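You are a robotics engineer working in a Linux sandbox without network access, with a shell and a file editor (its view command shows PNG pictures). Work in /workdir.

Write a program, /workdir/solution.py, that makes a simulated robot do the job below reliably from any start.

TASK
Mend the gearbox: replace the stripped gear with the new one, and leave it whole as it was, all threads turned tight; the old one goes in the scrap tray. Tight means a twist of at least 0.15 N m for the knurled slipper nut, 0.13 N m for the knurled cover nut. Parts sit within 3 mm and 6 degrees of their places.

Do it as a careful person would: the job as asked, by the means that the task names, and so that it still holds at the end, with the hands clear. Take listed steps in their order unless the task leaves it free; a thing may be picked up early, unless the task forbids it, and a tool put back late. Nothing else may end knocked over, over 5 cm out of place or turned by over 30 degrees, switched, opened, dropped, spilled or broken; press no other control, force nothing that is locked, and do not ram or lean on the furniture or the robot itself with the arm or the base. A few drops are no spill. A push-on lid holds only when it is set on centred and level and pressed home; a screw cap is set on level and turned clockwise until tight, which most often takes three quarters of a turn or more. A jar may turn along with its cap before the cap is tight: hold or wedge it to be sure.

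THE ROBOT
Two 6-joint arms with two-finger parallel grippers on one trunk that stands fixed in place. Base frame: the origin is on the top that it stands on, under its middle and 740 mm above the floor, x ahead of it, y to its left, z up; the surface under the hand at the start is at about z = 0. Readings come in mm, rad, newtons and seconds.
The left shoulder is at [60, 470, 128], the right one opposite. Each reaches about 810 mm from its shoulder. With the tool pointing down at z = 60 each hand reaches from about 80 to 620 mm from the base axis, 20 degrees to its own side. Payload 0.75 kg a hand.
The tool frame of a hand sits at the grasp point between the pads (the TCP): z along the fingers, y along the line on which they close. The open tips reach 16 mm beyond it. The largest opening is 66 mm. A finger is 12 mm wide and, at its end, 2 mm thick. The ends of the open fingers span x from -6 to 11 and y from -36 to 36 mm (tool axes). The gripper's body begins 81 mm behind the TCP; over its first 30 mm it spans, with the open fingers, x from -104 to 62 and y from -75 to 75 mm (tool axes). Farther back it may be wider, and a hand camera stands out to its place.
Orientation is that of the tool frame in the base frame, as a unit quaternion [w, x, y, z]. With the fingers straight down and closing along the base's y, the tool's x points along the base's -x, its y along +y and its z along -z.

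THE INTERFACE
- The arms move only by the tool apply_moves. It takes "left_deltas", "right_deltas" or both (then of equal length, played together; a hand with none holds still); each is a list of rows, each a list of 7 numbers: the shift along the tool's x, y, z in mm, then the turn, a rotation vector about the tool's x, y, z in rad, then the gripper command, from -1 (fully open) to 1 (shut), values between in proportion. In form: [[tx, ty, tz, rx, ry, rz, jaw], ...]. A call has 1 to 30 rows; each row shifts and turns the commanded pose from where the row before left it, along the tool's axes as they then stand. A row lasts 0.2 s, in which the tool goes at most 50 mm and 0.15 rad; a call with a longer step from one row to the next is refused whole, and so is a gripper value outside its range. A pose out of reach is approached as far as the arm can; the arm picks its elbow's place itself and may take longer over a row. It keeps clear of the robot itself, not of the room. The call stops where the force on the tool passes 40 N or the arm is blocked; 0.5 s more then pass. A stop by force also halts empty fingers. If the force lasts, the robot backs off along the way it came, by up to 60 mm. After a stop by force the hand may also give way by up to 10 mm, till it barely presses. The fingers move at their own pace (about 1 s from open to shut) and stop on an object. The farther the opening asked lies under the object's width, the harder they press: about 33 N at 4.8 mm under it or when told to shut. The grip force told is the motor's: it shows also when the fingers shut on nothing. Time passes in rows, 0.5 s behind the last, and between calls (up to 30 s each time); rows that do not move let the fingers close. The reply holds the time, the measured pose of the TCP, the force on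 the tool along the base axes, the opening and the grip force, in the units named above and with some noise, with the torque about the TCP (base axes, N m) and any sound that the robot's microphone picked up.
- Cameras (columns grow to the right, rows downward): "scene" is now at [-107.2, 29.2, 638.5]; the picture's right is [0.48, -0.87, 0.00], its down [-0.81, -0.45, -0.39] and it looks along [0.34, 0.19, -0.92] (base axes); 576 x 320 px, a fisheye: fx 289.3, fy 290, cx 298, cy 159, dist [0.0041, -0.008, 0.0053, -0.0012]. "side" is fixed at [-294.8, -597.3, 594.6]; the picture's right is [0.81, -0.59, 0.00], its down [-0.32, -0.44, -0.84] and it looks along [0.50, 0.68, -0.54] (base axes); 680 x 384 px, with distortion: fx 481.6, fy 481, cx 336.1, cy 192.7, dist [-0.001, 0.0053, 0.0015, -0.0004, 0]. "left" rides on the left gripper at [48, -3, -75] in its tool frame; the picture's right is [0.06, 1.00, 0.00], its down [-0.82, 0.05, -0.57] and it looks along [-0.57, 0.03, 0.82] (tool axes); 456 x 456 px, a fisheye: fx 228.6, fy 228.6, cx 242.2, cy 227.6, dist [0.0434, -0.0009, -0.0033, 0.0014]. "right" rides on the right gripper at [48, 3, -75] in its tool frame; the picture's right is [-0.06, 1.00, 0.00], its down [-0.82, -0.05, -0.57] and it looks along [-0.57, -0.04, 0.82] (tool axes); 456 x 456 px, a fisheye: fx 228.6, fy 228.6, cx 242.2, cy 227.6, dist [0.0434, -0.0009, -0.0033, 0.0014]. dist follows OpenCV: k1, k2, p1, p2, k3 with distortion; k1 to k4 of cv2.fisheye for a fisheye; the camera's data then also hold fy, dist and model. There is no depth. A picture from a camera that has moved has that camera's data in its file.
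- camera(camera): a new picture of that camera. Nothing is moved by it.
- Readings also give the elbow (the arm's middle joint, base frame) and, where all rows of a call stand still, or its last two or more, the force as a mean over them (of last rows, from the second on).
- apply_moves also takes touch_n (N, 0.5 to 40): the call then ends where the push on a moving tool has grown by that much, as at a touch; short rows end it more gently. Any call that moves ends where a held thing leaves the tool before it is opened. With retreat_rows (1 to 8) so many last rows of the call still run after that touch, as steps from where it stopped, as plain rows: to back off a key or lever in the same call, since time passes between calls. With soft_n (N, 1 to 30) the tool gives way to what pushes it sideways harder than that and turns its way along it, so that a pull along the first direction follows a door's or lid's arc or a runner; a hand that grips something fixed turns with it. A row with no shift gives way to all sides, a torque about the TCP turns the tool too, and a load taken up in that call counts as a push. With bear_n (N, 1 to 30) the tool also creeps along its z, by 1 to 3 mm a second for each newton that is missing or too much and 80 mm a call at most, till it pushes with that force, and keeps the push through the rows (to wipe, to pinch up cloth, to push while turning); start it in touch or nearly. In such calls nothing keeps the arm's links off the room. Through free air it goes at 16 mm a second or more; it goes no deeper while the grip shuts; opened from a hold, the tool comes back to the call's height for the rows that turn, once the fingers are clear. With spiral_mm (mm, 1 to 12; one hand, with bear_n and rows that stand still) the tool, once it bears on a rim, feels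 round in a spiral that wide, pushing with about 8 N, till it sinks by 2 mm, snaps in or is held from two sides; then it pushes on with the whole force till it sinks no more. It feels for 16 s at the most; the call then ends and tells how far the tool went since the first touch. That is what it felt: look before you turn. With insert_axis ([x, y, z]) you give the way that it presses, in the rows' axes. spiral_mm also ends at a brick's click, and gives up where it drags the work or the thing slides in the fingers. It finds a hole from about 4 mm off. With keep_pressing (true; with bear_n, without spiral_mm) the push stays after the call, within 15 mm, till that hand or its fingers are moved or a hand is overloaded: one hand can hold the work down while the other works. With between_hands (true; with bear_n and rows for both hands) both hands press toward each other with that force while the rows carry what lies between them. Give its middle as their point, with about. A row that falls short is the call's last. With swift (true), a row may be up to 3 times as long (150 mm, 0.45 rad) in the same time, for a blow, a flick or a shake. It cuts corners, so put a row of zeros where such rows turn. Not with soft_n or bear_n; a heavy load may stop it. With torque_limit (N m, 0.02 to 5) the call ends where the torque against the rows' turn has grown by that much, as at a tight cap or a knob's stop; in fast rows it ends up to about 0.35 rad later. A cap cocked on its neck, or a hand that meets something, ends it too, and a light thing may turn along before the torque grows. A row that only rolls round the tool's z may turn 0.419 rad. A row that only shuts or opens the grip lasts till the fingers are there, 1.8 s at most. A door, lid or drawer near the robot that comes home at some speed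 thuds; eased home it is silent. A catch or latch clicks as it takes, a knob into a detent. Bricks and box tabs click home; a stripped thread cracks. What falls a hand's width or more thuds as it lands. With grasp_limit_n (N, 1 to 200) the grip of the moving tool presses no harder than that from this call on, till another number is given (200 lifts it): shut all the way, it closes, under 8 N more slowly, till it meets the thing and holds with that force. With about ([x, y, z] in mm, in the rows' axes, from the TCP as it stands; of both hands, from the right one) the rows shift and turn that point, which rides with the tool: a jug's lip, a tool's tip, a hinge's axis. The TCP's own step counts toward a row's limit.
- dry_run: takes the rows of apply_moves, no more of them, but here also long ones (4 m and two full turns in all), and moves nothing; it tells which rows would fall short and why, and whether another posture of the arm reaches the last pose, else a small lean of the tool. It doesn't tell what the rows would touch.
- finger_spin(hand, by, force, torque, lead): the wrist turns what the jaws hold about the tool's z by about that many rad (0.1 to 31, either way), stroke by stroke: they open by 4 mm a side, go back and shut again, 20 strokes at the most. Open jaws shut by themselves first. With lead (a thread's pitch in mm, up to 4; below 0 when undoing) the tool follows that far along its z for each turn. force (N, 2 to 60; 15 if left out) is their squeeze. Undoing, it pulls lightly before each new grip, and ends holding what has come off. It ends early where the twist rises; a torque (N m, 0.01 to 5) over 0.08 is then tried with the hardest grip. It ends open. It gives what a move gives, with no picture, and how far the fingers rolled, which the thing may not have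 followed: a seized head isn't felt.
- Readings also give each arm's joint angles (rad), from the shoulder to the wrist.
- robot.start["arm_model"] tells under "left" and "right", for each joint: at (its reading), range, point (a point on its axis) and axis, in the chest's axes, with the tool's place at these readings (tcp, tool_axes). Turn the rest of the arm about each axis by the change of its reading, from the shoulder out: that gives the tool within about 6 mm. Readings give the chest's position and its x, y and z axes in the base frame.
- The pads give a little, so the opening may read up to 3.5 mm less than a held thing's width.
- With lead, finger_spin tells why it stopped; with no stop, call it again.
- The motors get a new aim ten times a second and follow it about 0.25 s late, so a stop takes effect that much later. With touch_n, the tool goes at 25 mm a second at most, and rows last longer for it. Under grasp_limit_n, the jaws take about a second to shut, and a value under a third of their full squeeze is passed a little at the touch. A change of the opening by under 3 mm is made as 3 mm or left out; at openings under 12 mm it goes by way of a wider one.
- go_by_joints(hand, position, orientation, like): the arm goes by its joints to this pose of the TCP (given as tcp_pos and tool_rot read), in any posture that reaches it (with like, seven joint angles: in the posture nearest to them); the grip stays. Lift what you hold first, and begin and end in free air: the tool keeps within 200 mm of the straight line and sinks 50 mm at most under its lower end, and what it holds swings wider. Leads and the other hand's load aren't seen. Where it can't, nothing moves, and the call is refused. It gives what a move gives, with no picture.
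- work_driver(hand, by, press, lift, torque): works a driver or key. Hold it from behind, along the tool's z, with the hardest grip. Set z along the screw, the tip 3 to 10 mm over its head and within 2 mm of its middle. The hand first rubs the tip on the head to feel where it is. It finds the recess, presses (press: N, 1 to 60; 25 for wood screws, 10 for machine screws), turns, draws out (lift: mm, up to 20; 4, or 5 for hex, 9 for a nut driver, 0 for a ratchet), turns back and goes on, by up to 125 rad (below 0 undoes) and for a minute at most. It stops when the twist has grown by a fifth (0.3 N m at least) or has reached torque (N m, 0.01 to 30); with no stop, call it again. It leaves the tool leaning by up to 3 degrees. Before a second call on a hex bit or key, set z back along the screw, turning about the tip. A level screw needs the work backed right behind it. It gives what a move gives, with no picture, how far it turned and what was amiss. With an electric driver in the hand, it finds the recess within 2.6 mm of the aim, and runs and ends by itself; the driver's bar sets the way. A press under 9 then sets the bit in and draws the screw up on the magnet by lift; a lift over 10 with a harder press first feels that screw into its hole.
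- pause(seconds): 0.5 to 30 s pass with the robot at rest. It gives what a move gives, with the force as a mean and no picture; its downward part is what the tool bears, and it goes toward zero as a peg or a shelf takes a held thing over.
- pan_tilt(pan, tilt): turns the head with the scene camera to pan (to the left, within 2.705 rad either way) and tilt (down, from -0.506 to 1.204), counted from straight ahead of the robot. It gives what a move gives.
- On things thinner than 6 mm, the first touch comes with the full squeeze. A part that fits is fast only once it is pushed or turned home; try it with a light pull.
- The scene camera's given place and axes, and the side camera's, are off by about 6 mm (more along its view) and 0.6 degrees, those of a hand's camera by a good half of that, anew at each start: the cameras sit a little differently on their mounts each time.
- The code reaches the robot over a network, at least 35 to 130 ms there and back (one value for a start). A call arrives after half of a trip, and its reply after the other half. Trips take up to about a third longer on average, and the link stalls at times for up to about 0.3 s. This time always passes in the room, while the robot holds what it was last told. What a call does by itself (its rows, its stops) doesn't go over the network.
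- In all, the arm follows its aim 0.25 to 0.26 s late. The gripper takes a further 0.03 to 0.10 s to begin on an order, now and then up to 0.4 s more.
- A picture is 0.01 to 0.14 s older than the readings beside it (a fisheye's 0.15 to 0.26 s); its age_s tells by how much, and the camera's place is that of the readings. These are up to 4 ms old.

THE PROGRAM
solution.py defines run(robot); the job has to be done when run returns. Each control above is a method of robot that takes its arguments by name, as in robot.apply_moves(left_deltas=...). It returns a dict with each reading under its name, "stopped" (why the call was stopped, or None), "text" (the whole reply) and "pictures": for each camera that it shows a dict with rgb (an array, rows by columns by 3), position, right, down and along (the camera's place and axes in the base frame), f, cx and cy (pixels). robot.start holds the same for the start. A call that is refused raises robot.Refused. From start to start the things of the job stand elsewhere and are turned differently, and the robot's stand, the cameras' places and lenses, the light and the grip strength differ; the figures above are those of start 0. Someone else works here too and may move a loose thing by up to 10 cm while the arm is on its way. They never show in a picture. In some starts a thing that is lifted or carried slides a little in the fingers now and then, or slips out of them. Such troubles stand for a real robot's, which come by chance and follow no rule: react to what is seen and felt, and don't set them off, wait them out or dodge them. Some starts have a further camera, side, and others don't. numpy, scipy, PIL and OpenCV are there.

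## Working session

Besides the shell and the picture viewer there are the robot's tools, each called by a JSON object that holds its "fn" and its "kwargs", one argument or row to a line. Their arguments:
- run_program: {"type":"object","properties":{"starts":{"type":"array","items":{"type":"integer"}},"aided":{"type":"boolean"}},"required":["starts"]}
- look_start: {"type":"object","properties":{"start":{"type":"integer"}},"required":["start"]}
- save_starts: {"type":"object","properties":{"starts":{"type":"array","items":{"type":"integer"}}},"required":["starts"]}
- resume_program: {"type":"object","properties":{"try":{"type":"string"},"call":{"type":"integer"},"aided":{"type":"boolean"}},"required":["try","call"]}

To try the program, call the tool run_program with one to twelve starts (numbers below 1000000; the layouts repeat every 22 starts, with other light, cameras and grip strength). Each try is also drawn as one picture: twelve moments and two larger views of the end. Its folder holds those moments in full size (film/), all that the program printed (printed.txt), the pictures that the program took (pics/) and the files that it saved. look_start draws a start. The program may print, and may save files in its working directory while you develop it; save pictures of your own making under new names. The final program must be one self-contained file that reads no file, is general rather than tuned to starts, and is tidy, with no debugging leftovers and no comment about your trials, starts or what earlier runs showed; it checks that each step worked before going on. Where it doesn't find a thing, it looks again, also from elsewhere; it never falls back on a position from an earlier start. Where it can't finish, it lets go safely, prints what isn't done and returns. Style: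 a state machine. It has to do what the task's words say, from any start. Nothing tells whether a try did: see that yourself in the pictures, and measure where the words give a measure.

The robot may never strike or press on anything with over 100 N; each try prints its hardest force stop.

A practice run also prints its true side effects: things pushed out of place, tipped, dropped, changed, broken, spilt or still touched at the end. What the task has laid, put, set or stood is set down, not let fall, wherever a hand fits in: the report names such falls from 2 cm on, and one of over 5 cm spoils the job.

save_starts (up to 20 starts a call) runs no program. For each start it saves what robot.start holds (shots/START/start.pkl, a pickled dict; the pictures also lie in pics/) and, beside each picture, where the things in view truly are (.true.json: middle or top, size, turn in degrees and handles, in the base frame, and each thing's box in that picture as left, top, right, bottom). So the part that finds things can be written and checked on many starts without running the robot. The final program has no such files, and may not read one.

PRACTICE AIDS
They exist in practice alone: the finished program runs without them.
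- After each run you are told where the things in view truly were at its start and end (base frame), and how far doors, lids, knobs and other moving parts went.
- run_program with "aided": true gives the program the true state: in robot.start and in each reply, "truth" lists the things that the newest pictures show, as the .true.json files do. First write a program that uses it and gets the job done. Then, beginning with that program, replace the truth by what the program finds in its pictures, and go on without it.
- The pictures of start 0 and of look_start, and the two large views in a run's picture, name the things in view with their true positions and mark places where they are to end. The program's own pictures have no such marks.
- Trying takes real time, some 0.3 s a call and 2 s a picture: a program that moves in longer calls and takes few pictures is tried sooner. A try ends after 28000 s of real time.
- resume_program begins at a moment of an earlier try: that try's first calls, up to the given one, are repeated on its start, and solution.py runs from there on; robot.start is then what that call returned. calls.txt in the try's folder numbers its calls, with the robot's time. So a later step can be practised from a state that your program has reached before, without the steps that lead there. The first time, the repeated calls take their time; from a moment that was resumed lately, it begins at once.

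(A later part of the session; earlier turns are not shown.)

```bash
cd /workdir; for d in runs/038_*; do echo "== $d"; grep -E "^(.*)(DROP|LANDED)" $d/log.txt | cut -c1-200; done
```

```text
== runs/038_start48
 196   DROP cover nut row 14/19 at [264.0 -140.0 125.5] [] T[290, -169] y-137 t90 z[-4.0, 24.0]
 214   LANDED cover nut [290.0, -169.0, 10.0] tilt 90 [-4.0, 24.0] dist 39
 227   DROP cover row 19/31 at [255.2 -72.9 146.0] ['box', 'gearbox'] T[284, -166] y-49 t114 z[-35.0, 83.0]
 245   LANDED cover [284.0, -166.0, 24.0] tilt 114 [-35.0, 83.0] dist 97
 313   DROP slipper nut row 18/25 at [286.2 -69.0 152.0] [] T[278, -68] y52 t0 z[0.0, 11.0]
 325   LANDED slipper nut [278.0, -68.0, 6.0] tilt 0 [0.0, 11.0] dist 8
 338   DROP collar row 22/24 at [292.0 -28.0 50.5] [] T[278, -44] y-103 t180 z[0.0, 7.0]
 350   LANDED collar [278.0, -44.0, 4.0] tilt 180 [0.0, 7.0] dist 21
 364   DROP spring row 9/24 at [235.6 -20.5 151.4] ['box', 'gearbox'] T[226, -24] y-51 t0 z[12.0, 25.0]
 376   LANDED spring [226.0, -24.0, 19.0] tilt 0 [12.0, 25.0] dist 10
 389   DROP pressure plate row 11/17 at [292.0 -266.0 148.8] [] T[286, -255] y-37 t0 z[0.0, 11.0]
 407   LANDED pressure plate [286.0, -255.0, 6.0] tilt 0 [0.0, 11.0] dist 13
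 423   DROP friction disc row 21/23 at [348.0 -266.0 50.7] [] T[347, -267] y125 t0 z[0.0, 4.0]
 441   LANDED friction disc [347.0, -267.0, 2.0] tilt 0 [0.0, 4.0] dist 1
 453   DROP stripped gear row 11/20 at [188.3 -168.6 152.9] ['gearbox', 'tray'] T[172, -156] y165 t33 z[-6.0, 46.0]
 465   LANDED stripped gear [172.0, -156.0, 20.0] tilt 33 [-6.0, 46.0] dist 21
== runs/038_start49
 179   DROP cover nut row 10/28 at [359.4 -85.3 150.9] ['box', 'gearbox'] T[358, -81] y94 t0 z[99.0, 112.0]
 191   LANDED cover nut [358.0, -81.0, 106.0] tilt 0 [99.0, 112.0] dist 5
 204   DROP cover row 8/13 at [516.0 -252.0 144.0] ['board'] T[1010, 633] y162 t4 z[-740.0, -660.0]
 218   LANDED cover [1015.0, 635.0, -704.0] tilt 0 [-740.0, -668.0] dist 1018
 288   DROP slipper nut row 25/34 at [338.7 -158.0 152.0] [] T[341, -151] y-161 t0 z[0.0, 11.0]
 300   LANDED slipper nut [341.0, -151.0, 6.0] tilt 0 [0.0, 11.0] dist 7
 314   DROP collar row 6/20 at [369.0 -124.0 152.7] ['box', 'gearbox'] T[368, -120] y90 t0 z[12.0, 19.0]
 326   LANDED collar [368.0, -120.0, 16.0] tilt 0 [12.0, 19.0] dist 4
 340   DROP spring row 3/18 at [379.6 -101.8 151.6] ['box', 'gearbox', 'collar'] T[315, -276] y-5 t90 z[-3.0, 17.0]
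 358   LANDED spring [315.0, -276.0, 7.0] tilt 90 [-3.0, 17.0] dist 186
 375   DROP pressure plate row 7/17 at [433.4 -141.1 148.7] ['box', 'gearbox'] T[465, -185] y56 t180 z[0.0, 11.0]
 393   LANDED pressure plate [465.0, -185.0, 6.0] tilt 180 [0.0, 11.0] dist 54
 407   DROP friction disc row 6/18 at [443.6 -154.6 155.8] ['box', 'gearbox', 'pressure plate'] T[477, -197] y-27 t180 z[11.0, 15.0]
 425   LANDED friction disc [477.0, -197.0, 13.0] tilt 180 [11.0, 15.0] dist 54
 439   DROP stripped gear row 7/22 at [336.9 -5.4 149.3] ['box', 'gearbox'] T[269, -31] y106 t123 z[-11.0, 60.0]
 451   LANDED stripped gear [269.0, -31.0, 24.0] tilt 123 [-11.0, 60.0] dist 73
== runs/038_start54
 116   DROP cover nut row 1/17 at [211.2 -73.7 151.0] ['box', 'gearbox'] T[275, -121] y25 t0 z[0.0, 13.0]
 134   LANDED cover nut [275.0, -121.0, 7.0] tilt 0 [0.0, 13.0] dist 79
 146   DROP cover row 6/13 at [217.2 -146.5 145.2] ['box', 'gearbox', 'tray', 'cover nut'] T[189, -153] y5 t114 z[-35.0, 83.0]
 164   LANDED cover [189.0, -153.0, 24.0] tilt 114 [-35.0, 83.0] dist 29
 231   DROP slipper nut row 14/26 at [241.6 -144.0 152.0] ['cover'] T[268, -146] y-92 t180 z[0.0, 11.0]
 249   LANDED slipper nut [268.0, -146.0, 6.0] tilt 180 [0.0, 11.0] dist 26
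 261   DROP collar row 23/26 at [138.0 -224.0 77.1] [] T[151, -227] y91 t0 z[0.0, 7.0]
 279   LANDED collar [151.0, -227.0, 4.0] tilt 0 [0.0, 7.0] dist 13
 294   DROP spring row 9/24 at [218.6 -107.5 150.1] ['gearbox', 'cover'] T[219, -95] y-11 t0 z[12.0, 25.0]
 306   LANDED spring [219.0, -95.0, 19.0] tilt 0 [12.0, 25.0] dist 12
 317   DROP pressure plate row 16/22 at [278.0 -196.0 149.6] [] T[284, -188] y50 t0 z[0.0, 11.0]
 335   LANDED pressure plate [284.0, -188.0, 6.0] tilt 0 [0.0, 11.0] dist 10
 350   DROP friction disc row 2/18 at [206.1 -71.0 155.3] ['box', 'gearbox', 'spring'] T[57, -68] y155 t0 z[0.0, 4.0]
 368   LANDED friction disc [57.0, -68.0, 2.0] tilt 0 [0.0, 4.0] dist 149
 382   DROP stripped gear row 8/13 at [201.8 -222.3 152.7] ['tray', 'cover'] T[244, -164] y-4 t169 z[-4.0, 22.0]
 400   LANDED stripped gear [244.0, -164.0, 9.0] tilt 169 [-4.0, 22.0] dist 72
== runs/038_start56
 121   DROP cover nut row 8/12 at [250.0 -266.0 100.6] [] T[254, -268] y171 t0 z[0.0, 13.0]
 139   LANDED cover nut [254.0, -268.0, 7.0] tilt 0 [0.0, 13.0] dist 4
 151   DROP cover row 12/15 at [306.0 -308.0 84.6] ['cover nut'] T[312, -321] y-145 t0 z[0.0, 72.0]
 169   LANDED cover [312.0, -321.0, 36.0] tilt 0 [0.0, 72.0] dist 14
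 239   DROP slipper nut row 17/38 at [290.9 -204.9 196.9] [] T[248, -118] y-79 t90 z[0.0, 24.0]
 251   LANDED slipper nut [248.0, -118.0, 12.0] tilt 90 [0.0, 24.0] dist 97
 263   DROP collar row 19/38 at [217.3 -129.3 152.9] ['gearbox', 'slipper nut'] T[218, -123] y32 t0 z[12.0, 19.0]
 275   LANDED collar [218.0, -123.0, 16.0] tilt 0 [12.0, 19.0] dist 6
 287   DROP spring row 18/38 at [216.5 -123.7 150.9] ['gearbox', 'collar'] T[220, -117] y10 t0 z[19.0, 32.0]
 299   LANDED spring [220.0, -117.0, 26.0] tilt 0 [19.0, 32.0] dist 8
 314   DROP pressure plate row 12/20 at [373.4 -299.0 194.6] [] T[548, -321] y152 t180 z[0.0, 11.0]
 333   LANDED pressure plate [548.0, -321.0, 6.0] tilt 180 [0.0, 11.0] dist 176
 347   DROP friction disc row 2/35 at [205.3 -67.8 155.2] ['box', 'gearbox'] T[242, -98] y-1 t27 z[-1.0, 23.0]
 359   LANDED friction disc [242.0, -98.0, 11.0] tilt 27 [-1.0, 23.0] dist 48
 371   DROP stripped gear row 7/17 at [175.0 -136.9 152.7] ['box', 'gearbox', 'tray', 'collar'] T[162, -133] y30 t153 z[-9.0, 38.0]
 383   LANDED stripped gear [162.0, -133.0, 15.0] tilt 153 [-9.0, 38.0] dist 14
== runs/038_start58
 118   DROP cover nut row 4/11 at [219.0 124.5 151.0] [] T[277, 188] y62 t0 z[0.0, 13.0]
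 136   LANDED cover nut [277.0, 188.0, 7.0] tilt 0 [0.0, 13.0] dist 86
 148   DROP cover row 2/15 at [196.4 109.6 144.6] ['box', 'gearbox', 'board'] T[221, 64] y-10 t44 z[46.0, 182.0]
 160   LANDED cover [221.0, 64.0, 114.0] tilt 44 [46.0, 182.0] dist 52
== runs/038_start65
 137   DROP cover nut row 14/35 at [251.4 -94.6 150.9] ['gearbox'] T[251, -90] y134 t0 z[0.0, 13.0]
 149   LANDED cover nut [251.0, -90.0, 7.0] tilt 0 [0.0, 13.0] dist 5
 160   DROP cover row 2/13 at [229.6 -52.1 145.6] ['box', 'gearbox', 'cover nut'] T[218, -35] y-59 t37 z[56.0, 188.0]
 172   LANDED cover [218.0, -35.0, 122.0] tilt 37 [56.0, 188.0] dist 21
== runs/038_start67
 113   DROP cover nut row 13/41 at [210.5 73.6 151.0] ['box', 'gearbox'] T[204, 68] y111 t0 z[138.0, 151.0]
 125   LANDED cover nut [204.0, 68.0, 145.0] tilt 0 [138.0, 151.0] dist 9
 138   DROP cover row 13/25 at [244.7 173.9 146.2] ['box', 'gearbox', 'board'] T[259, 205] y157 t0 z[0.0, 72.0]
 156   LANDED cover [259.0, 205.0, 36.0] tilt 0 [0.0, 72.0] dist 34
 231   DROP slipper nut row 14/24 at [227.1 232.4 152.0] ['board', 'cover'] T[220, 221] y90 t0 z[33.0, 44.0]
 249   LANDED slipper nut [220.0, 221.0, 39.0] tilt 0 [33.0, 44.0] dist 13
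 263   DROP collar row 6/14 at [227.2 225.8 154.6] ['board', 'cover', 'slipper nut'] T[223, 176] y-7 t180 z[0.0, 7.0]
 275   LANDED collar [223.0, 176.0, 4.0] tilt 180 [0.0, 7.0] dist 50
 289   DROP spring row 8/14 at [236.0 280.0 150.5] [] T[229, 262] y-52 t0 z[0.0, 13.0]
 307   LANDED spring [229.0, 262.0, 7.0] tilt 0 [0.0, 13.0] dist 19
 320   DROP pressure plate row 10/14 at [278.0 280.0 99.6] [] T[277, 284] y-86 t0 z[0.0, 11.0]
 338   LANDED pressure plate [277.0, 284.0, 6.0] tilt 0 [0.0, 11.0] dist 4
 350   DROP friction disc row 13/16 at [236.0 336.0 77.5] [] T[233, 337] y-22 t0 z[0.0, 4.0]
 368   LANDED friction disc [233.0, 337.0, 2.0] tilt 0 [0.0, 4.0] dist 3
 387   DROP stripped gear row 5/19 at [191.9 -12.5 151.4] ['box', 'gearbox'] T[177, -63] y45 t180 z[0.0, 12.0]
 399   LANDED stripped gear [177.0, -63.0, 6.0] tilt 180 [0.0, 12.0] dist 53
== runs/038_start69
 148   DROP cover nut row 13/16 at [222.0 -112.0 75.4] [] T[221, -109] y75 t0 z[0.0, 13.0]
 166   LANDED cover nut [221.0, -109.0, 7.0] tilt 0 [0.0, 13.0] dist 3
 177   DROP cover row 14/17 at [236.0 -294.0 73.1] ['tray'] T[252, -301] y-59 t0 z[0.0, 72.0]
 195   LANDED cover [252.0, -301.0, 36.0] tilt 0 [0.0, 72.0] dist 17
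 268   DROP slipper nut row 12/30 at [183.4 -51.4 151.9] ['box', 'gearbox'] T[198, -27] y-49 t180 z[12.0, 23.0]
 280   LANDED slipper nut [198.0, -27.0, 18.0] tilt 180 [12.0, 23.0] dist 28
 293   DROP collar row 1/12 at [180.2 3.2 155.3] ['box', 'gearbox'] T[242, 17] y-12 t90 z[-3.0, 23.0]
 305   LANDED collar [242.0, 17.0, 10.0] tilt 90 [-3.0, 23.0] dist 63
 317   DROP spring row 8/12 at [166.0 -112.0 100.8] [] T[174, -41] y-140 t90 z[10.0, 28.0]
 329   LANDED spring [174.0, -41.0, 19.0] tilt 90 [10.0, 28.0] dist 71
 344   DROP pressure plate row 16/26 at [169.1 -83.7 150.2] ['gearbox'] T[169, -75] y7 t0 z[0.0, 11.0]
 356   LANDED pressure plate [169.0, -75.0, 6.0] tilt 0 [0.0, 11.0] dist 9
 382   DROP friction disc row 10/22 at [297.9 -196.8 200.2] [] T[239, -183] y-120 t0 z[0.0, 4.0]
 400   LANDED friction disc [239.0, -183.0, 2.0] tilt 0 [0.0, 4.0] dist 60
 415   DROP stripped gear row 8/18 at [158.1 -101.3 154.4] ['pressure plate'] T[131, -113] y-56 t0 z[0.0, 12.0]
 433   LANDED stripped gear [131.0, -113.0, 6.0] tilt 0 [0.0, 12.0] dist 29
== runs/038_start76
 116   DROP cover nut row 15/17 at [166.0 -154.0 50.2] [] T[174, -151] y152 t0 z[0.0, 13.0]
 134   LANDED cover nut [174.0, -151.0, 7.0] tilt 0 [0.0, 13.0] dist 9
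 146   DROP cover row 6/11 at [250.0 -140.0 121.0] ['box', 'gearbox', 'cover nut'] T[264, -150] y-61 t0 z[0.0, 72.0]
 164   LANDED cover [264.0, -150.0, 36.0] tilt 0 [0.0, 72.0] dist 17
 227   DROP slipper nut row 9/24 at [172.6 -109.1 151.9] ['gearbox'] T[147, -114] y83 t180 z[0.0, 11.0]
 239   LANDED slipper nut [147.0, -114.0, 6.0] tilt 180 [0.0, 11.0] dist 26
 252   DROP collar row 17/24 at [154.1 -186.1 154.7] [] T[231, -175] y-6 t0 z[0.0, 7.0]
 270   LANDED collar [231.0, -175.0, 4.0] tilt 0 [0.0, 7.0] dist 78
 282   DROP spring row 7/20 at [168.4 -100.3 150.9] ['gearbox', 'slipper nut'] T[150, -38] y99 t180 z[12.0, 25.0]
 294   LANDED spring [150.0, -38.0, 19.0] tilt 180 [12.0, 25.0] dist 65
 305   DROP pressure plate row 3/19 at [214.0 -91.6 149.9] ['box', 'gearbox'] T[-668, -65] y-96 t88 z[-747.0, -694.0]
 319   LANDED pressure plate [-304.0, -253.0, -734.0] tilt 180 [-740.0, -729.0] dist 543
 332   DROP friction disc row 14/18 at [292.0 -350.0 103.4] [] T[303, -349] y-46 t0 z[0.0, 4.0]
 350   LANDED friction disc [303.0, -349.0, 2.0] tilt 0 [0.0, 4.0] dist 11
 362   DROP stripped gear row 9/13 at [202.3 -249.6 152.5] ['tray'] T[209, -219] y-8 t0 z[28.0, 40.0]
 380   LANDED stripped gear [209.0, -219.0, 34.0] tilt 0 [28.0, 40.0] dist 31
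== runs/038_start78
 116   DROP cover nut row 10/13 at [250.0 -280.0 75.4] [] T[250, -277] y165 t0 z[0.0, 13.0]
 134   LANDED cover nut [250.0, -277.0, 7.0] tilt 0 [0.0, 13.0] dist 3
 146   DROP cover row 6/17 at [237.7 -203.7 145.8] ['gearbox', 'tray', 'cover nut'] T[257, -218] y-68 t114 z[-35.0, 83.0]
 164   LANDED cover [257.0, -218.0, 24.0] tilt 114 [-35.0, 83.0] dist 24
 231   DROP slipper nut row 25/32 at [234.1 -325.4 152.0] ['tray'] T[235, -318] y42 t0 z[0.0, 11.0]
 249   LANDED slipper nut [235.0, -318.0, 6.0] tilt 0 [0.0, 11.0] dist 8
 263   DROP collar row 14/16 at [278.0 -322.0 50.3] [] T[294, -305] y13 t180 z[0.0, 7.0]
 281   LANDED collar [294.0, -305.0, 4.0] tilt 180 [0.0, 7.0] dist 23
 292   DROP spring row 7/18 at [233.1 -222.7 151.2] ['cover'] T[220, -176] y145 t90 z[-2.0, 17.0]
 310   LANDED spring [220.0, -176.0, 7.0] tilt 90 [-2.0, 17.0] dist 49
 323   DROP pressure plate row 5/17 at [224.3 -191.1 149.5] ['tray', 'cover', 'spring'] T[188, -128] y159 t180 z[12.0, 23.0]
 335   LANDED pressure plate [188.0, -128.0, 18.0] tilt 180 [12.0, 23.0] dist 73
 347   DROP friction disc row 10/17 at [257.4 -335.0 155.4] ['slipper nut'] T[259, -316] y-55 t19 z[-3.0, 20.0]
 365   LANDED friction disc [259.0, -316.0, 9.0] tilt 19 [-3.0, 20.0] dist 19
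 377   DROP stripped gear row 1/17 at [189.1 -59.2 152.8] ['box', 'gearbox'] T[98, -119] y140 t0 z[0.0, 12.0]
 389   LANDED stripped gear [98.0, -119.0, 6.0] tilt 0 [0.0, 12.0] dist 109
== runs/038_start87
 120   DROP cover nut row 4/12 at [236.8 61.5 150.9] ['gearbox'] T[282, 145] y-130 t0 z[0.0, 13.0]
 138   LANDED cover nut [282.0, 145.0, 7.0] tilt 0 [0.0, 13.0] dist 95
 149   DROP cover row 7/16 at [267.0 197.9 146.5] ['board', 'cover nut'] T[277, 198] y-23 t4 z[-1.0, 79.0]
 167   LANDED cover [277.0, 198.0, 39.0] tilt 4 [-1.0, 79.0] dist 10
 237   DROP slipper nut row 15/24 at [229.8 95.1 152.0] [] T[232, 93] y150 t0 z[0.0, 11.0]
 249   LANDED slipper nut [232.0, 93.0, 6.0] tilt 0 [0.0, 11.0] dist 3
 262   DROP collar row 26/28 at [278.0 84.0 51.0] [] T[281, 82] y148 t0 z[0.0, 7.0]
 274   LANDED collar [281.0, 82.0, 4.0] tilt 0 [0.0, 7.0] dist 4
 285   DROP spring row 6/11 at [180.0 140.0 125.9] [] T[181, 140] y-72 t0 z[0.0, 13.0]
 303   LANDED spring [181.0, 140.0, 7.0] tilt 0 [0.0, 13.0] dist 1
 315   DROP pressure plate row 7/16 at [256.9 197.2 150.0] ['board', 'cover'] T[222, 108] y-144 t23 z[-3.0, 28.0]
 327   LANDED pressure plate [222.0, 108.0, 12.0] tilt 23 [-3.0, 28.0] dist 96
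 341   DROP friction disc row 6/16 at [249.7 169.5 154.7] ['board', 'cover nut', 'cover'] T[245, 149] y-71 t0 z[0.0, 4.0]
 359   LANDED friction disc [245.0, 149.0, 2.0] tilt 0 [0.0, 4.0] dist 21
 374   DROP stripped gear row 1/17 at [204.4 -13.9 154.3] ['box', 'gearbox'] T[173, -93] y-80 t0 z[0.0, 12.0]
 386   LANDED stripped gear [173.0, -93.0, 6.0] tilt 0 [0.0, 12.0] dist 85
== runs/038_start89
 116   DROP cover nut row 12/41 at [205.7 71.1 150.9] ['box', 'gearbox'] T[199, 63] y132 t0 z[138.0, 151.0]
 128   LANDED cover nut [199.0, 63.0, 145.0] tilt 0 [138.0, 151.0] dist 10
 145   DROP cover row 21/30 at [242.5 233.4 144.0] ['board'] T[240, 239] y104 t0 z[0.0, 72.0]
 163   LANDED cover [240.0, 239.0, 36.0] tilt 0 [0.0, 72.0] dist 6
 230   DROP slipper nut row 13/33 at [239.1 177.9 151.9] ['board'] T[232, 166] y123 t0 z[0.0, 11.0]
 242   LANDED slipper nut [232.0, 166.0, 6.0] tilt 0 [0.0, 11.0] dist 14
 257   DROP collar row 7/15 at [271.9 242.8 153.8] ['cover'] T[308, 214] y-96 t90 z[-2.0, 23.0]
 275   LANDED collar [308.0, 214.0, 10.0] tilt 90 [-2.0, 23.0] dist 46
 287   DROP spring row 9/15 at [292.0 294.0 150.5] [] T[279, 263] y-112 t0 z[0.0, 13.0]
 305   LANDED spring [279.0, 263.0, 7.0] tilt 0 [0.0, 13.0] dist 34
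 317   DROP pressure plate row 1/23 at [206.4 78.7 149.1] ['box', 'gearbox', 'cover nut'] T[136, 54] y-131 t143 z[-10.0, 31.0]
 329   LANDED pressure plate [136.0, 54.0, 10.0] tilt 143 [-10.0, 31.0] dist 75
 341   DROP friction disc row 16/21 at [278.0 322.0 128.3] [] T[276, 320] y13 t0 z[0.0, 4.0]
 359   LANDED friction disc [276.0, 320.0, 2.0] tilt 0 [0.0, 4.0] dist 3
 374   DROP stripped gear row 15/21 at [181.7 -139.8 153.4] ['tray'] T[180, -122] y-6 t0 z[28.0, 40.0]
 392   LANDED stripped gear [180.0, -122.0, 34.0] tilt 0 [28.0, 40.0] dist 18
```

```bash
cd /workdir; grep -l "left the tool" runs/0[0-3]*/log.txt | while read f; do case $f in *037*|*038*) ;; *) echo "== $f"; grep -n -B4 -A3 "left the tool" $f | cut -c1-220 | head -24;; esac; done; echo; grep -n -B8 -A6 "!!.*left the tool" runs/038_start65/log.txt | cut -c1-200 | head -50; grep -n -B8 -A8 "8 mm apart" runs/038_start69/log.txt | cut -c1-200 | head -40
```

```text
== runs/032_start0/log.txt
348- 664     loose 56/68 [-0.2 0.0 0.0] [219.6 352.9 0.0] T[220, 352] y-51 t0 z[0.0, 11.0]
349- 666       tint pressure plate [162.5 156.  153. ] 0.008
350- 666     loose 54/64 [0.2 0.2 0.0] [219.8 353.0 0.0] T[220, 352] y-51 t0 z[0.0, 11.0]
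351- 668     grasp miss [0.7 -0.1 0.5 -0.0 0.0 -0.1] gap 18.4 33.2
352: 669   !! 669 apply_moves stopped in row 7 (left hand): the held thing left the tool; the commanded pose is now the measured one ['stopped in row 7 (left hand): the held thing left the tool; the commanded pose is now
353: 669   TROUBLE stopped in row 7 (left hand): the held thing left the tool; the commanded pose is now the measured one
354- 669     grip left [15.0 0.0 0.0] onward False
355- 669 == recover pressure plate t=1323
356- 672 == find pressure plate t=1332
== runs/034_start10/log.txt
79- 260     box 64/84 66/83 [-0.1 -3.3 -2.0] z-0.1 T[194, -16] y-62 t
80- 263     grasp miss [0.1 -0.0 0.8 0.0 -0.2 0.2] gap 18.7 27.2
81- 268     box 73/104 73/104 [0.3 -0.3 -0.6] z-0.3 T[194, -16] y-62 t
82- 270     grasp miss [0.4 0.2 -0.4 -0.2 -0.2 -0.3] gap 17.9 26.5
83: 271   !! 271 apply_moves stopped in row 9 (right hand): the held thing left the tool; the commanded pose is now the measured one ['stopped in row 9 (right hand): the held thing left the tool; the commanded pose is no
84- 271 == recover cover nut t=359
85- 276     box 88/105 [-0.9 -1.1 -1.1] z-0.2 T[194, -17] y-63 t
86- 278     box 82/108 82/108 [0.0 0.1 0.0] z-0.3 T[194, -17] y-63 t
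--
115- 392     box 73/101 75/101 [-0.6 -1.5 -0.8] z-0.3 T[193, -18] y-64 t
116- 397     grasp miss [-0.3 -0.1 1.0 0.2 -0.4 0.2] gap 18.7 26.4
117- 403     box 71/104 71/104 [-0.1 0.1 -0.0] z-0.3 T[193, -18] y-64 t
118- 406     grasp miss [0.4 0.2 0.3 0.2 -0.1 0.2] gap 18.5 27.1
119: 407   !! 407 apply_moves stopped in row 18 (right hand): the held thing left the tool; the commanded pose is now the measured one ['stopped in row 18 (right hand): the held thing left the tool; the commanded pose is
120- 407 == recover cover nut t=496
121- 412     box 89/106 [-1.2 -0.6 -1.1] z-0.2 T[192, -19] y-65 t
122- 414     box 83/109 83/109 [0.3 -0.3 -0.0] z-0.3 T[192, -19] y-65 t
--
149- 517     box 71/91 71/91 [0.3 0.2 0.0] z-0.1 T[192, -19] y-65 t
150- 519     grasp miss [0.4 -0.0 0.1 -0.2 0.2 -0.0] gap 18.5 27.0
151- 524     box 72/100 71/99 [-0.9 -1.7 -0.7] z-0.2 T[191, -21] y-66 t
152- 526     grasp miss [0.7 0.4 0.5 0.2 -0.0 -0.2] gap 18.5 27.2
153: 527   !! 527 apply_moves stopped in row 20 (right hand): the held thing left the tool; the commanded pose is now the measured one ['stopped in row 20 (right hand): the held thing left the tool; the commanded pose is
154- 527 == recover cover nut t=607
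== runs/034_start13/log.txt
81- 275     box 69/71 [-0.5 -0.2 -0.1] z-0.0 T[427, -59] y117 t
82- 281     grasp miss [-0.2 0.4 1.2 -0.2 -0.1 0.0] gap 18.6 22.6
83- 286     box 71/74 [0.1 0.1 0.1] z-0.1 T[427, -59] y117 t
84- 289     grasp miss [0.0 -0.2 -1.4 -0.0 -0.1 0.2] gap 18.3 22.4
85: 290   !! 290 apply_moves stopped in row 7 (right hand): the held thing left the tool; the commanded pose is now the measured one ['stopped in row 7 (right hand): the held thing left the tool; the commanded pose is no
86- 290 == recover cover nut t=367
87- 295     box 25/89 74/85 [2.1 4.6 -3.0] z-0.3 T[429, -55] y114 t
88- 297     box 74/76 [-0.2 -0.2 0.1] z-0.0 T[429, -55] y114 t
--
144- 528     box 71/72 [-0.2 -0.4 -0.3] z-0.0 T[429, -55] y114 t
145- 533     grasp miss [-0.2 0.7 -0.2 0.1 -0.1 0.3] gap 18.6 22.5
146- 538     box 68/74 [0.3 0.7 -0.0] z-0.0 T[429, -55] y114 t
147- 542     grasp miss [-0.0 0.4 -0.5 -0.0 0.0 0.1] gap 18.6 21.9
148: 543   !! 543 apply_moves stopped in row 8 (right hand): the held thing left the tool; the commanded pose is now the measured one ['stopped in row 8 (right hand): the held thing left the tool; the commanded pose is n
149- 543 == recover cover nut t=653
150- 549     box 27/104 70/86 [1.9 4.2 -4.5] z0.0 T[431, -49] y110 t
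151- 551     box 70/97 71/97 [0.3 0.2 0.2] z-0.0 T[431, -49] y110 t
--
205- 783     box 67/93 67/93 [-0.2 -0.3 -0.1] z-0.0 T[432, -49] y109 t
206- 786     grasp miss [0.5 -0.6 0.2 -0.1 -0.1 -0.1] gap 18.6 22.0
207- 791     box 66/97 64/97 [0.2 0.3 0.0] z-0.1 T[432, -49] y109 t
208- 793     grasp miss [-0.2 0.1 -0.8 0.2 -0.0 0.2] gap 18.6 21.8
209: 794   !! 794 apply_moves stopped in row 8 (left hand): the held thing left the tool; the commanded pose is now the measured one ['stopped in row 8 (left hand): the held thing left the tool; the commanded pose is now
210- 794 == recover cover nut t=960
== runs/034_start21/log.txt
54- 163     box 85/98 [-0.2 -0.4 0.1] z-0.2 T[206, 8] y-52 t0 
55- 170     grasp miss [-0.0 -0.3 -0.4 0.0 0.2 0.0] gap 18.4 32.1
56- 176     box 85/98 [-0.0 -0.2 -0.2] z-0.1 T[206, 8] y-52 t0 
57- 180     grasp miss [-0.2 -0.2 0.8 -0.0 0.1 0.0] gap 18.4 32.1
58: 181   !! 181 apply_moves stopped in row 21 (right hand): the held thing left the tool; the commanded pose is now the measured one ['stopped in row 21 (right hand): the held thing left the tool; the commanded pose is 
59- 181 == recover cover nut t=237
60- 186     box 82/102 [-1.1 -0.9 -1.3] z0.0 T[205, 7] y-53 t0 
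61- 188     box 88/101 [-0.1 -0.2 0.1] z-0.1 T[205, 7] y-53 t0 
--
90- 299     box 81/98 [0.0 -0.5 0.3] z-0.2 T[205, 7] y-53 t0 
91- 303     grasp miss [0.1 -0.1 -0.5 -0.2 -0.1 -0.0] gap 18.8 32.1
92- 309     box 84/99 [-0.3 -0.2 0.1] z-0.2 T[204, 6] y-54 t0 
93- 312     grasp miss [0.4 0.1 -0.2 0.2 -0.2 0.0] gap 18.8 31.5
94: 313   !! 313 apply_moves stopped in row 30 (right hand): the held thing left the tool; the commanded pose is now the measured one ['stopped in row 30 (right hand): the held thing left the tool; the commanded pose is 
95- 313 == recover cover nut t=374
96- 318     box 96/121 95/121 [2.9 2.3 1.7] z-0.0 T[207, 8] y-52 t0 
97- 320     box 85/101 [-0.1 -0.5 0.1] z-0.1 T[207, 8] y-52 t0 
--
137- 493     box 73/97 73/97 [-0.3 -0.7 -0.4] z-0.2 T[210, 0] y-55 t0 
138- 497     grasp miss [-0.5 -0.3 0.4 -0.0 0.1 -0.1] gap 18.8 32.1
139- 502     box 84/99 [0.1 0.3 -0.0] z-0.1 T[210, 0] y-55 t0 
140- 506     grasp miss [0.0 -0.1 -0.3 -0.1 -0.1 -0.2] gap 18.8 32.2
141: 507   !! 507 apply_moves stopped in row 16 (right hand): the held thing left the tool; the commanded pose is now the measured one ['stopped in row 16 (right hand): the held thing left the tool; the commanded pose is
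142- 507 == recover cover nut t=605
== runs/036_start26/log.txt
176- 324     grasp miss [0.4 0.6 -0.9 0.1 -0.1 0.3] gap 18.5 28.7
177- 326     held 46/48 [0.2 0.7 0.0] [-0.9 -0.1 5.1] tilt 0.4 gap 18.5 foot 139.0  T[182, -40] y-114 t0 z[139.0, 150.0]
178- 326     grip right [75.0 0.0 0.0] onward True
179- 326 == set_down pressure plate t=610
180: 327   !! 327 apply_moves stopped in row 12 (right hand): the held thing left the tool; the commanded pose is now the measured one ['heard: thud', 'stopped in row 12 (right hand): the held thing left the tool; the co
181: 327   TROUBLE stopped in row 12 (right hand): the held thing left the tool; the commanded pose is now the measured one
182- 327 == recover pressure plate t=614
183- 330 == find pressure plate t=618
184- 343       tint [91. 10.  5.] 0.636
== runs/036_start33/log.txt
154- 313     press -7.0 -> -2.7  [-4.1, 5.8, -9.1]
155- 316     held 31/36 [2.9 -0.2 -0.7] [2.6 -0.2 3.3] tilt 1.1 gap 21.3 foot 131.2  T[464, 59] y65 t0 z[127.0, 138.0]
156- 316     grip left [-63.1 -15.0 2.2] onward True
157- 316 == set_down slipper nut t=653
158: 317   !! 317 apply_moves stopped in row 8 (left hand): the held thing left the tool; the commanded pose is now the measured one ['stops so far: 1, the hardest at 40 N', 'stopped in row 8 (left hand): the held thing 
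159: 317   TROUBLE stopped in row 8 (left hand): the held thing left the tool; the commanded pose is now the measured one
160- 317 == recover slipper nut t=656
161- 320 == find slipper nut t=661
162- 329       tint [107.  12.  10.] 0.015
== runs/036_start34/log.txt
71- 132 == set_down cover t=295
72- 134     ! sight_held the fingers are 40 mm apart on it []
73- 134   TROUBLE the fingers are 40 mm apart on it
74- 134 == recover cover t=301
75: 137   !! 137 apply_moves stopped in row 5 (right hand): the held thing left the tool; the commanded pose is now the measured one ['stopped in row 5 (right hand): the held thing left the tool; the commanded pose is no
76: 137   TROUBLE stopped in row 5 (right hand): the held thing left the tool; the commanded pose is now the measured one
77- 137 == recover cover t=305
78- 139 == find cover t=310
79- 150   TROUBLE the left hand cannot look at [ 182. -308.   32.]

39-  81     grasp miss [0.5 -0.1 -1.3 -0.2 -0.1 0.2] gap 19.1 18.0
40-  82     turn 5.40 rise 3.44 twist -0.01 gap 19.1 grip 18.0 [-0.8, 3.7, -1.2] 
41-  83     press -7.0 -> -0.1  [2.3, -4.1, -4.4]
42-  86     box 73/82 [-0.1 0.2 -0.1] z-0.1 T[206, 8] y-52 t0 
43-  94     grasp miss [-1.0 1.8 -0.7 0.5 0.1 -0.2] gap 19.1 17.5
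44-  95     turn 5.40 rise 4.29 twist -0.02 gap 19.1 grip 17.7 [-0.7, 1.6, -4.9] 
45-  96     press -7.0 -> -2.4  [2.9, -7.0, -6.1]
46-  97     press -7.0 -> -2.2  [4.6, -15.0, 0.6]
47:  99   !! 99 apply_moves stopped in row 7 (left hand): the held thing left the tool; the commanded pose is now the measured one ['stopped in row 7 (left hand): the held thing left the tool; the com
48-  99   TROUBLE stopped in row 7 (left hand): the held thing left the tool; the commanded pose is now the measured one
49-  99     grip left [135.3 0.0 5.4] onward True
50-  99 == recover cover nut t=206
51- 102 == find cover nut t=210
52- 102 == find cover nut t=210
53- 106     box 39/47 [-0.2 -3.4 -2.2] z0.0 T[205, 5] y-53 t0 
--
110- 198 == recover slipper nut t=394
111- 200 == unscrew slipper nut t=397
112- 203     box 75/156 75/156 [-0.5 -0.1 0.2] z-0.1 T[205, 5] y-53 t0 
113- 205     box 76/142 76/142 [0.6 -0.1 -0.2] z-0.1 T[205, 5] y-53 t0 
114- 213     ! grasp the fingers are 32 mm apart on it []
115- 213   TROUBLE the fingers are 32 mm apart on it
116- 213     grip right [281.0 0.0 5.4] onward True
117- 213 == recover slipper nut t=414
118: 215   !! 215 apply_moves stopped in row 7 (right hand): the held thing left the tool; the commanded pose is now the measured one ['stops so far: 1, the hardest at 40 N', 'stopped in row 7 (right 
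119- 215   TROUBLE stopped in row 7 (right hand): the held thing left the tool; the commanded pose is now the measured one
120- 215 == recover slipper nut t=417
121- 217 == unscrew slipper nut t=420
122- 220     box 75/152 75/152 [-0.1 0.1 0.1] z-0.1 T[205, 5] y-53 t0 
123- 222     box 75/150 75/150 [-0.2 0.2 0.1] z-0.1 T[205, 5] y-53 t0 
124- 223     ! grasp something is in the way of the right hand []
160- 344   DROP pressure plate row 16/26 at [169.1 -83.7 150.2] ['gearbox'] T[169, -75] y7 t0 z[0.0, 11.0]
161- 344   TROUBLE the held thing left the tool
162- 344 == recover pressure plate t=694
163- 347 == find pressure plate t=698
164- 356   LANDED pressure plate [169.0, -75.0, 6.0] tilt 0 [0.0, 11.0] dist 9
165- 356 == take_off friction disc t=714
166- 359     box 143/150 [0.2 1.0 -0.1] z0.3 T[182, 32] y-101 t
167- 361     box 114/120 [-0.4 -0.9 0.2] z-0.3 T[182, 32] y-101 t
168: 368     ! grasp the fingers are 8 mm apart on it []
169: 368   TROUBLE the fingers are 8 mm apart on it
170- 368     grip right [60.0 0.0 0.0] onward True
171- 368 == recover friction disc t=733
172- 370 == take_off friction disc t=739
173- 373     box 139/146 [-0.0 0.3 -0.0] z0.0 T[182, 32] y-101 t
174- 375     box 117/122 [0.3 -0.3 -0.0] z-0.2 T[182, 32] y-101 t
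175- 378     grasp miss [-0.1 0.5 -0.2 -0.3 0.0 -0.1] gap 39.8 32.8
176- 380     held 42/45 [-0.1 0.4 0.0] [-1.5 0.1 -0.2] tilt 0.5 gap 39.8 foot 142.4  T[182, 30] y-99 t0 z[142.0, 146.0]
177- 380     grip right [60.0 0.0 0.0] onward True
```

```bash
cd /workdir; grep -H "ASKEW" runs/03[0-6]*/log.txt | cut -c1-200; echo; for f in runs/03[0-68]*/log.txt; do awk -v f=$f '/ held /{ split($0,a,"["); split(a[2],b,"]"); n=split(b[1],v," "); if (v[1]^2+v[2]^2+v[3]^2>4) print f, $0 }' $f; done | cut -c1-190 | head -50
```

```text
runs/032_start0/log.txt: 290     held 20/50 [0.0 0.0 0.0] [-0.7 0.2 51.0] tilt 0.6 gap 32.2 foot 141.6 ASKEW T[175, 3] y-105 t10 z[135.0, 219.0]
runs/032_start0/log.txt: 292     held 18/50 [0.0 0.0 0.0] [-0.7 0.2 51.0] tilt 0.8 gap 32.2 foot 24.7 ASKEW T[234, 259] y-105 t11 z[18.0, 102.0]
runs/032_start0/log.txt: 655     held 44/50 [0.1 0.2 0.1] [-0.9 0.1 6.2] tilt 1.5 gap 18.4 foot 25.1 ASKEW T[223, 343] y-51 t1 z[24.0, 37.0]
runs/032_start13/log.txt: 579     held 19/49 [0.0 0.0 0.0] [4.0 0.1 4.5] tilt 0.3 gap 55.1 foot 63.1 ASKEW T[434, 180] y142 t0 z[65.0, 77.0]
runs/032_start21/log.txt: 165     held 14/50 [0.0 0.0 0.0] [-0.9 0.4 51.0] tilt 0.9 gap 32.0 foot 142.3 ASKEW T[223, -5] y-53 t0 z[143.0, 215.0]
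runs/032_start21/log.txt: 167     held 26/50 [2.4 -0.2 0.2] [1.5 0.2 51.2] tilt 1.3 gap 32.0 foot 27.6 ASKEW T[278, 114] y79 t1 z[27.0, 100.0]
runs/032_start21/log.txt: 672     held 23/52 [0.0 0.0 0.0] [-0.5 0.4 51.7] tilt 1.0 gap 32.0 foot 142.7 ASKEW T[223, -3] y-49 t1 z[142.0, 216.0]
runs/032_start21/log.txt: 676     held 43/51 [-0.1 0.1 0.1] [-0.6 0.5 51.8] tilt 1.0 gap 32.0 foot 24.7 ASKEW T[279, 116] y86 t0 z[25.0, 97.0]
runs/032_start21/log.txt: 693     held 17/50 [0.0 0.0 0.0] [-1.7 0.2 51.4] tilt 0.9 gap 32.0 foot 141.6 ASKEW T[222, -6] y-49 t1 z[141.0, 214.0]
runs/032_start21/log.txt: 697     held 44/50 [0.0 0.1 0.1] [-1.7 0.3 51.5] tilt 0.8 gap 32.0 foot 26.8 ASKEW T[277, 119] y86 t0 z[27.0, 99.0]
runs/032_start21/log.txt: 716     held 21/50 [0.0 0.0 0.0] [-1.9 0.2 52.0] tilt 0.9 gap 32.0 foot 143.8 ASKEW T[223, -4] y-49 t1 z[143.0, 217.0]
runs/032_start21/log.txt: 720     held 38/50 [0.0 0.2 0.1] [-1.9 0.4 52.0] tilt 1.0 gap 32.0 foot 26.0 ASKEW T[280, 117] y86 t0 z[26.0, 98.0]
runs/032_start21/log.txt: 739     held 19/52 [0.0 0.0 0.0] [-0.9 0.5 52.4] tilt 1.3 gap 32.0 foot 144.6 ASKEW T[223, -6] y-49 t1 z[144.0, 218.0]
runs/032_start21/log.txt: 743     held 40/51 [-0.2 -0.1 0.1] [-1.1 0.4 52.5] tilt 0.7 gap 32.0 foot 23.3 ASKEW T[278, 116] y86 t0 z[23.0, 95.0]
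runs/032_start21/log.txt: 760     held 19/51 [0.0 0.0 0.0] [-1.1 0.4 51.6] tilt 1.4 gap 32.0 foot 140.6 ASKEW T[222, -5] y-49 t1 z[140.0, 213.0]
runs/032_start21/log.txt: 764     held 40/50 [-0.1 0.2 0.1] [-1.1 0.6 51.8] tilt 1.4 gap 32.0 foot 27.2 ASKEW T[279, 115] y86 t0 z[27.0, 100.0]
runs/035_start26/log.txt:    wrapm(Job, 'sight_held', lambda s, r, b, f, sh, p: L('    held', gc(f), r1(b.step_to(p.held)[:3]), r1(p.held.p), f"tilt {f[-1]['pose'].tilt / DEG:.1f} gap {s.arm.gap} foot
runs/035_start27/log.txt:    wrapm(Job, 'sight_held', lambda s, r, b, f, sh, p: L('    held', gc(f), r1(b.step_to(p.held)[:3]), r1(p.held.p), f"tilt {f[-1]['pose'].tilt / DEG:.1f} gap {s.arm.gap} foot
runs/035_start32/log.txt:    wrapm(Job, 'sight_held', lambda s, r, b, f, sh, p: L('    held', gc(f), r1(b.step_to(p.held)[:3]), r1(p.held.p), f"tilt {f[-1]['pose'].tilt / DEG:.1f} gap {s.arm.gap} foot
runs/035_start33/log.txt:    wrapm(Job, 'sight_held', lambda s, r, b, f, sh, p: L('    held', gc(f), r1(b.step_to(p.held)[:3]), r1(p.held.p), f"tilt {f[-1]['pose'].tilt / DEG:.1f} gap {s.arm.gap} foot
runs/035_start34/log.txt:    wrapm(Job, 'sight_held', lambda s, r, b, f, sh, p: L('    held', gc(f), r1(b.step_to(p.held)[:3]), r1(p.held.p), f"tilt {f[-1]['pose'].tilt / DEG:.1f} gap {s.arm.gap} foot
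runs/035_start36/log.txt:    wrapm(Job, 'sight_held', lambda s, r, b, f, sh, p: L('    held', gc(f), r1(b.step_to(p.held)[:3]), r1(p.held.p), f"tilt {f[-1]['pose'].tilt / DEG:.1f} gap {s.arm.gap} foot
runs/035_start40/log.txt:    wrapm(Job, 'sight_held', lambda s, r, b, f, sh, p: L('    held', gc(f), r1(b.step_to(p.held)[:3]), r1(p.held.p), f"tilt {f[-1]['pose'].tilt / DEG:.1f} gap {s.arm.gap} foot
runs/035_start41/log.txt:    wrapm(Job, 'sight_held', lambda s, r, b, f, sh, p: L('    held', gc(f), r1(b.step_to(p.held)[:3]), r1(p.held.p), f"tilt {f[-1]['pose'].tilt / DEG:.1f} gap {s.arm.gap} foot
runs/035_start43/log.txt:    wrapm(Job, 'sight_held', lambda s, r, b, f, sh, p: L('    held', gc(f), r1(b.step_to(p.held)[:3]), r1(p.held.p), f"tilt {f[-1]['pose'].tilt / DEG:.1f} gap {s.arm.gap} foot
runs/035_start45/log.txt:    wrapm(Job, 'sight_held', lambda s, r, b, f, sh, p: L('    held', gc(f), r1(b.step_to(p.held)[:3]), r1(p.held.p), f"tilt {f[-1]['pose'].tilt / DEG:.1f} gap {s.arm.gap} foot
runs/035_start47/log.txt:    wrapm(Job, 'sight_held', lambda s, r, b, f, sh, p: L('    held', gc(f), r1(b.step_to(p.held)[:3]), r1(p.held.p), f"tilt {f[-1]['pose'].tilt / DEG:.1f} gap {s.arm.gap} foot
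runs/035_start59/log.txt:    wrapm(Job, 'sight_held', lambda s, r, b, f, sh, p: L('    held', gc(f), r1(b.step_to(p.held)[:3]), r1(p.held.p), f"tilt {f[-1]['pose'].tilt / DEG:.1f} gap {s.arm.gap} foot
runs/036_start32/log.txt: 450     held 16/19 [0.9 0.2 -0.0] [0.1 -0.1 3.7] tilt 0.7 gap 13.4 foot 137.4 ASKEW T[194, -15] y-65 t1 z[135.0, 149.0]
runs/036_start32/log.txt: 454     held 18/18 [-0.2 -0.4 0.0] [-0.1 -0.6 3.7] tilt 0.3 gap 13.4 foot 25.4 ASKEW T[150, -252] y-39 t0 z[24.0, 37.0]
runs/036_start32/log.txt: 500     held 20/34 20/34 [1.2 0.4 -0.0] [0.1 0.5 1.8] tilt 0.6 gap 18.5 foot 135.6 ASKEW T[193, -15] y-76 t0 z[132.0, 139.0]
runs/036_start32/log.txt: 505     held 23/34 23/34 [-0.6 -0.0 0.0] [-0.6 0.4 1.8] tilt 0.9 gap 18.5 foot 25.9 ASKEW T[133, -279] y87 t1 z[22.0, 30.0]
runs/036_start32/log.txt: 525     held 25/34 25/34 [1.1 -0.9 0.0] [0.6 0.2 1.7] tilt 0.1 gap 18.5 foot 20.6 ASKEW T[133, -281] y87 t0 z[18.0, 25.0]
runs/036_start32/log.txt: 527     held 23/34 23/34 [-0.1 0.0 0.0] [0.6 0.3 1.7] tilt 0.5 gap 18.5 foot 27.8 ASKEW T[130, -278] y87 t1 z[25.0, 32.0]
runs/036_start32/log.txt: 538     held 30/34 [-1.0 -0.1 0.0] [-0.4 0.1 1.7] tilt 0.6 gap 18.7 foot 24.7 ASKEW T[132, -280] y87 t3 z[25.0, 34.0]
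runs/036_start40/log.txt: 815     held 30/67 43/67 [1.0 1.8 0.4] [-6.4 1.4 52.4] tilt 3.3 gap 32.5 foot 139.3 ASKEW T[178, 0] y-63 t0 z[135.0, 207.0]
runs/036_start40/log.txt: 818     held 39/67 33/76 [-1.1 0.0 0.7] [-7.5 1.4 53.1] tilt 11.0 gap 32.5 foot 25.5 ASKEW T[259, 103] y71 t1 z[22.0, 96.0]
runs/036_start41/log.txt: 438     held 40/65 39/65 [2.0 0.0 0.0] [0.8 0.1 1.7] tilt 1.1 gap 53.8 foot 137.3 ASKEW T[186, 7] y-158 t1 z[132.0, 146.0]
runs/036_start41/log.txt: 443     held 33/65 33/65 [0.1 0.0 0.0] [0.8 0.1 1.7] tilt 1.4 gap 53.8 foot 21.8 ASKEW T[468, 337] y54 t1 z[19.0, 32.0]
runs/036_start41/log.txt: 461     held 49/65 49/65 [1.2 0.6 0.0] [-0.7 -0.0 2.7] tilt 0.8 gap 53.8 foot 20.0 ASKEW T[465, 336] y53 t0 z[20.0, 33.0]
runs/036_start41/log.txt: 463     held 51/65 51/65 [0.0 0.1 0.0] [-0.6 0.0 2.7] tilt 0.6 gap 53.8 foot 26.0 ASKEW T[470, 336] y53 t0 z[26.0, 38.0]
runs/036_start41/log.txt: 759     held 53/69 32/71 [0.5 0.1 1.5] [-1.0 0.7 53.2] tilt 10.4 gap 32.2 foot 139.9 ASKEW T[176, -7] y-125 t0 z[137.0, 209.0]
runs/036_start41/log.txt: 761     held 23/69 21/72 [0.0 0.0 0.0] [-1.0 0.7 53.2] tilt 10.0 gap 32.5 foot 25.1 ASKEW T[319, 311] y11 t2 z[18.0, 94.0]
runs/036_start47/log.txt: 724     held 40/67 39/68 [0.1 1.7 1.1] [-0.8 1.3 52.1] tilt 4.8 gap 32.4 foot 143.8 ASKEW T[177, 10] y-101 t0 z[141.0, 213.0]
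runs/036_start47/log.txt: 726     held 52/67 48/67 [0.3 -0.9 1.7] [-0.5 0.4 53.8] tilt 2.3 gap 32.4 foot 24.0 ASKEW T[232, -321] y-55 t1 z[23.0, 96.0]
runs/036_start47/log.txt: 783     held 43/68 42/69 [0.4 0.9 1.0] [-1.4 1.1 52.9] tilt 4.6 gap 32.4 foot 141.9 ASKEW T[178, 9] y-100 t0 z[139.0, 211.0]
runs/036_start47/log.txt: 785     held 53/67 53/67 [0.3 -0.6 1.4] [-1.1 0.5 54.3] tilt 2.3 gap 32.4 foot 23.6 ASKEW T[232, -322] y-55 t0 z[22.0, 95.0]
runs/036_start47/log.txt: 845     held 35/68 35/68 [0.3 1.4 0.8] [-0.7 1.5 52.8] tilt 4.1 gap 32.4 foot 143.5 ASKEW T[178, 9] y-101 t0 z[139.0, 211.0]
runs/036_start47/log.txt: 847     held 43/68 43/68 [-0.1 -0.1 0.7] [-0.7 1.4 53.5] tilt 2.9 gap 32.4 foot 24.1 ASKEW T[236, -319] y-55 t0 z[20.0, 93.0]
runs/036_start47/log.txt: 894     held 25/69 34/69 [3.4 2.9 0.1] [2.2 1.7 53.1] tilt 3.9 gap 32.4 foot 139.4 ASKEW T[179, 12] y-100 t0 z[135.0, 207.0]
runs/036_start47/log.txt: 896     held 39/68 44/68 [-2.7 -0.2 0.9] [-0.5 1.5 54.0] tilt 2.4 gap 32.4 foot 25.7 ASKEW T[240, -317] y-57 t0 z[22.0, 95.0]
runs/036_start47/log.txt:1051     held 20/68 46/71 [2.6 -0.5 -0.3] [4.2 0.8 53.3] tilt 8.2 gap 31.6 foot 22.2 ASKEW T[234, -330] y-70 t5 z[19.0, 100.0]
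runs/036_start59/log.txt: 615     held 29/68 35/71 [3.3 1.8 0.5] [2.1 1.8 52.5] tilt 5.8 gap 32.3 foot 141.8 ASKEW T[169, 12] y-104 t1 z[138.0, 211.0]
runs/036_start59/log.txt: 619     held 46/69 47/69 [-0.8 -0.8 0.9] [1.3 1.0 53.4] tilt 2.5 gap 32.1 foot 22.1 ASKEW T[267, 223] y-15 t1 z[18.0, 92.0]

runs/032_start21/log.txt  167     held 26/50 [2.4 -0.2 0.2] [1.5 0.2 51.2] tilt 1.3 gap 32.0 foot 27.6 ASKEW T[278, 114] y79 t1 z[27.0, 100.0]
runs/036_start33/log.txt  253     held 22/37 23/36 [3.4 -0.1 -0.9] [3.0 -0.1 3.2] tilt 1.3 gap 21.3 foot 130.2  T[382, -6] y113 t0 z[126.0, 137.0]
runs/036_start33/log.txt  316     held 31/36 [2.9 -0.2 -0.7] [2.6 -0.2 3.3] tilt 1.1 gap 21.3 foot 131.2  T[464, 59] y65 t0 z[127.0, 138.0]
runs/036_start40/log.txt  142     held 46/65 55/67 [-2.0 0.1 0.2] [-8.4 0.4 52.7] tilt 1.4 gap 32.5 foot 27.0  T[261, 99] y70 t1 z[27.0, 100.0]
runs/036_start40/log.txt  474     held 42/44 [-0.4 -3.1 -0.0] [-3.2 -0.0 0.1] tilt 1.2 gap 40.0 foot 19.2  T[281, 359] y-43 t0 z[20.0, 24.0]
runs/036_start40/log.txt  815     held 30/67 43/67 [1.0 1.8 0.4] [-6.4 1.4 52.4] tilt 3.3 gap 32.5 foot 139.3 ASKEW T[178, 0] y-63 t0 z[135.0, 207.0]
runs/036_start41/log.txt  228     held 31/37 [2.7 -0.1 -0.4] [1.6 -0.1 4.2] tilt 0.8 gap 18.5 foot 146.0  T[155, -39] y-40 t1 z[143.0, 157.0]
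runs/036_start41/log.txt  536     held 43/44 [-0.7 -2.9 0.0] [-3.3 0.2 -0.2] tilt 1.7 gap 39.5 foot 18.1  T[394, 361] y1 t0 z[19.0, 24.0]
runs/036_start43/log.txt  585     held 42/67 46/69 [2.1 0.4 0.1] [1.8 -0.0 53.2] tilt 4.8 gap 32.2 foot 104.4  T[221, -10] y-51 t1 z[104.0, 177.0]
runs/036_start47/log.txt  724     held 40/67 39/68 [0.1 1.7 1.1] [-0.8 1.3 52.1] tilt 4.8 gap 32.4 foot 143.8 ASKEW T[177, 10] y-101 t0 z[141.0, 213.0]
runs/036_start47/log.txt  894     held 25/69 34/69 [3.4 2.9 0.1] [2.2 1.7 53.1] tilt 3.9 gap 32.4 foot 139.4 ASKEW T[179, 12] y-100 t0 z[135.0, 207.0]
runs/036_start47/log.txt  896     held 39/68 44/68 [-2.7 -0.2 0.9] [-0.5 1.5 54.0] tilt 2.4 gap 32.4 foot 25.7 ASKEW T[240, -317] y-57 t0 z[22.0, 95.0]
runs/036_start47/log.txt  913     held 46/69 51/69 [3.6 0.4 0.3] [2.1 0.7 53.6] tilt 4.7 gap 32.4 foot 145.0  T[177, 7] y-104 t1 z[143.0, 216.0]
runs/036_start47/log.txt 1051     held 20/68 46/71 [2.6 -0.5 -0.3] [4.2 0.8 53.3] tilt 8.2 gap 31.6 foot 22.2 ASKEW T[234, -330] y-70 t5 z[19.0, 100.0]
runs/036_start59/log.txt  615     held 29/68 35/71 [3.3 1.8 0.5] [2.1 1.8 52.5] tilt 5.8 gap 32.3 foot 141.8 ASKEW T[169, 12] y-104 t1 z[138.0, 211.0]
runs/038_start49/log.txt  177     held 27/38 26/38 [-2.3 -0.1 0.1] [-4.3 -0.1 4.4] tilt 0.5 gap 18.5 foot 145.8  T[359, -22] y162 t0 z[148.0, 161.0]
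runs/038_start87/log.txt  147     held 37/66 34/69 [1.8 0.6 -0.9] [0.6 -0.1 50.5] tilt 1.7 gap 32.5 foot 143.6  T[219, -9] y-52 t0 z[143.0, 215.0]
```

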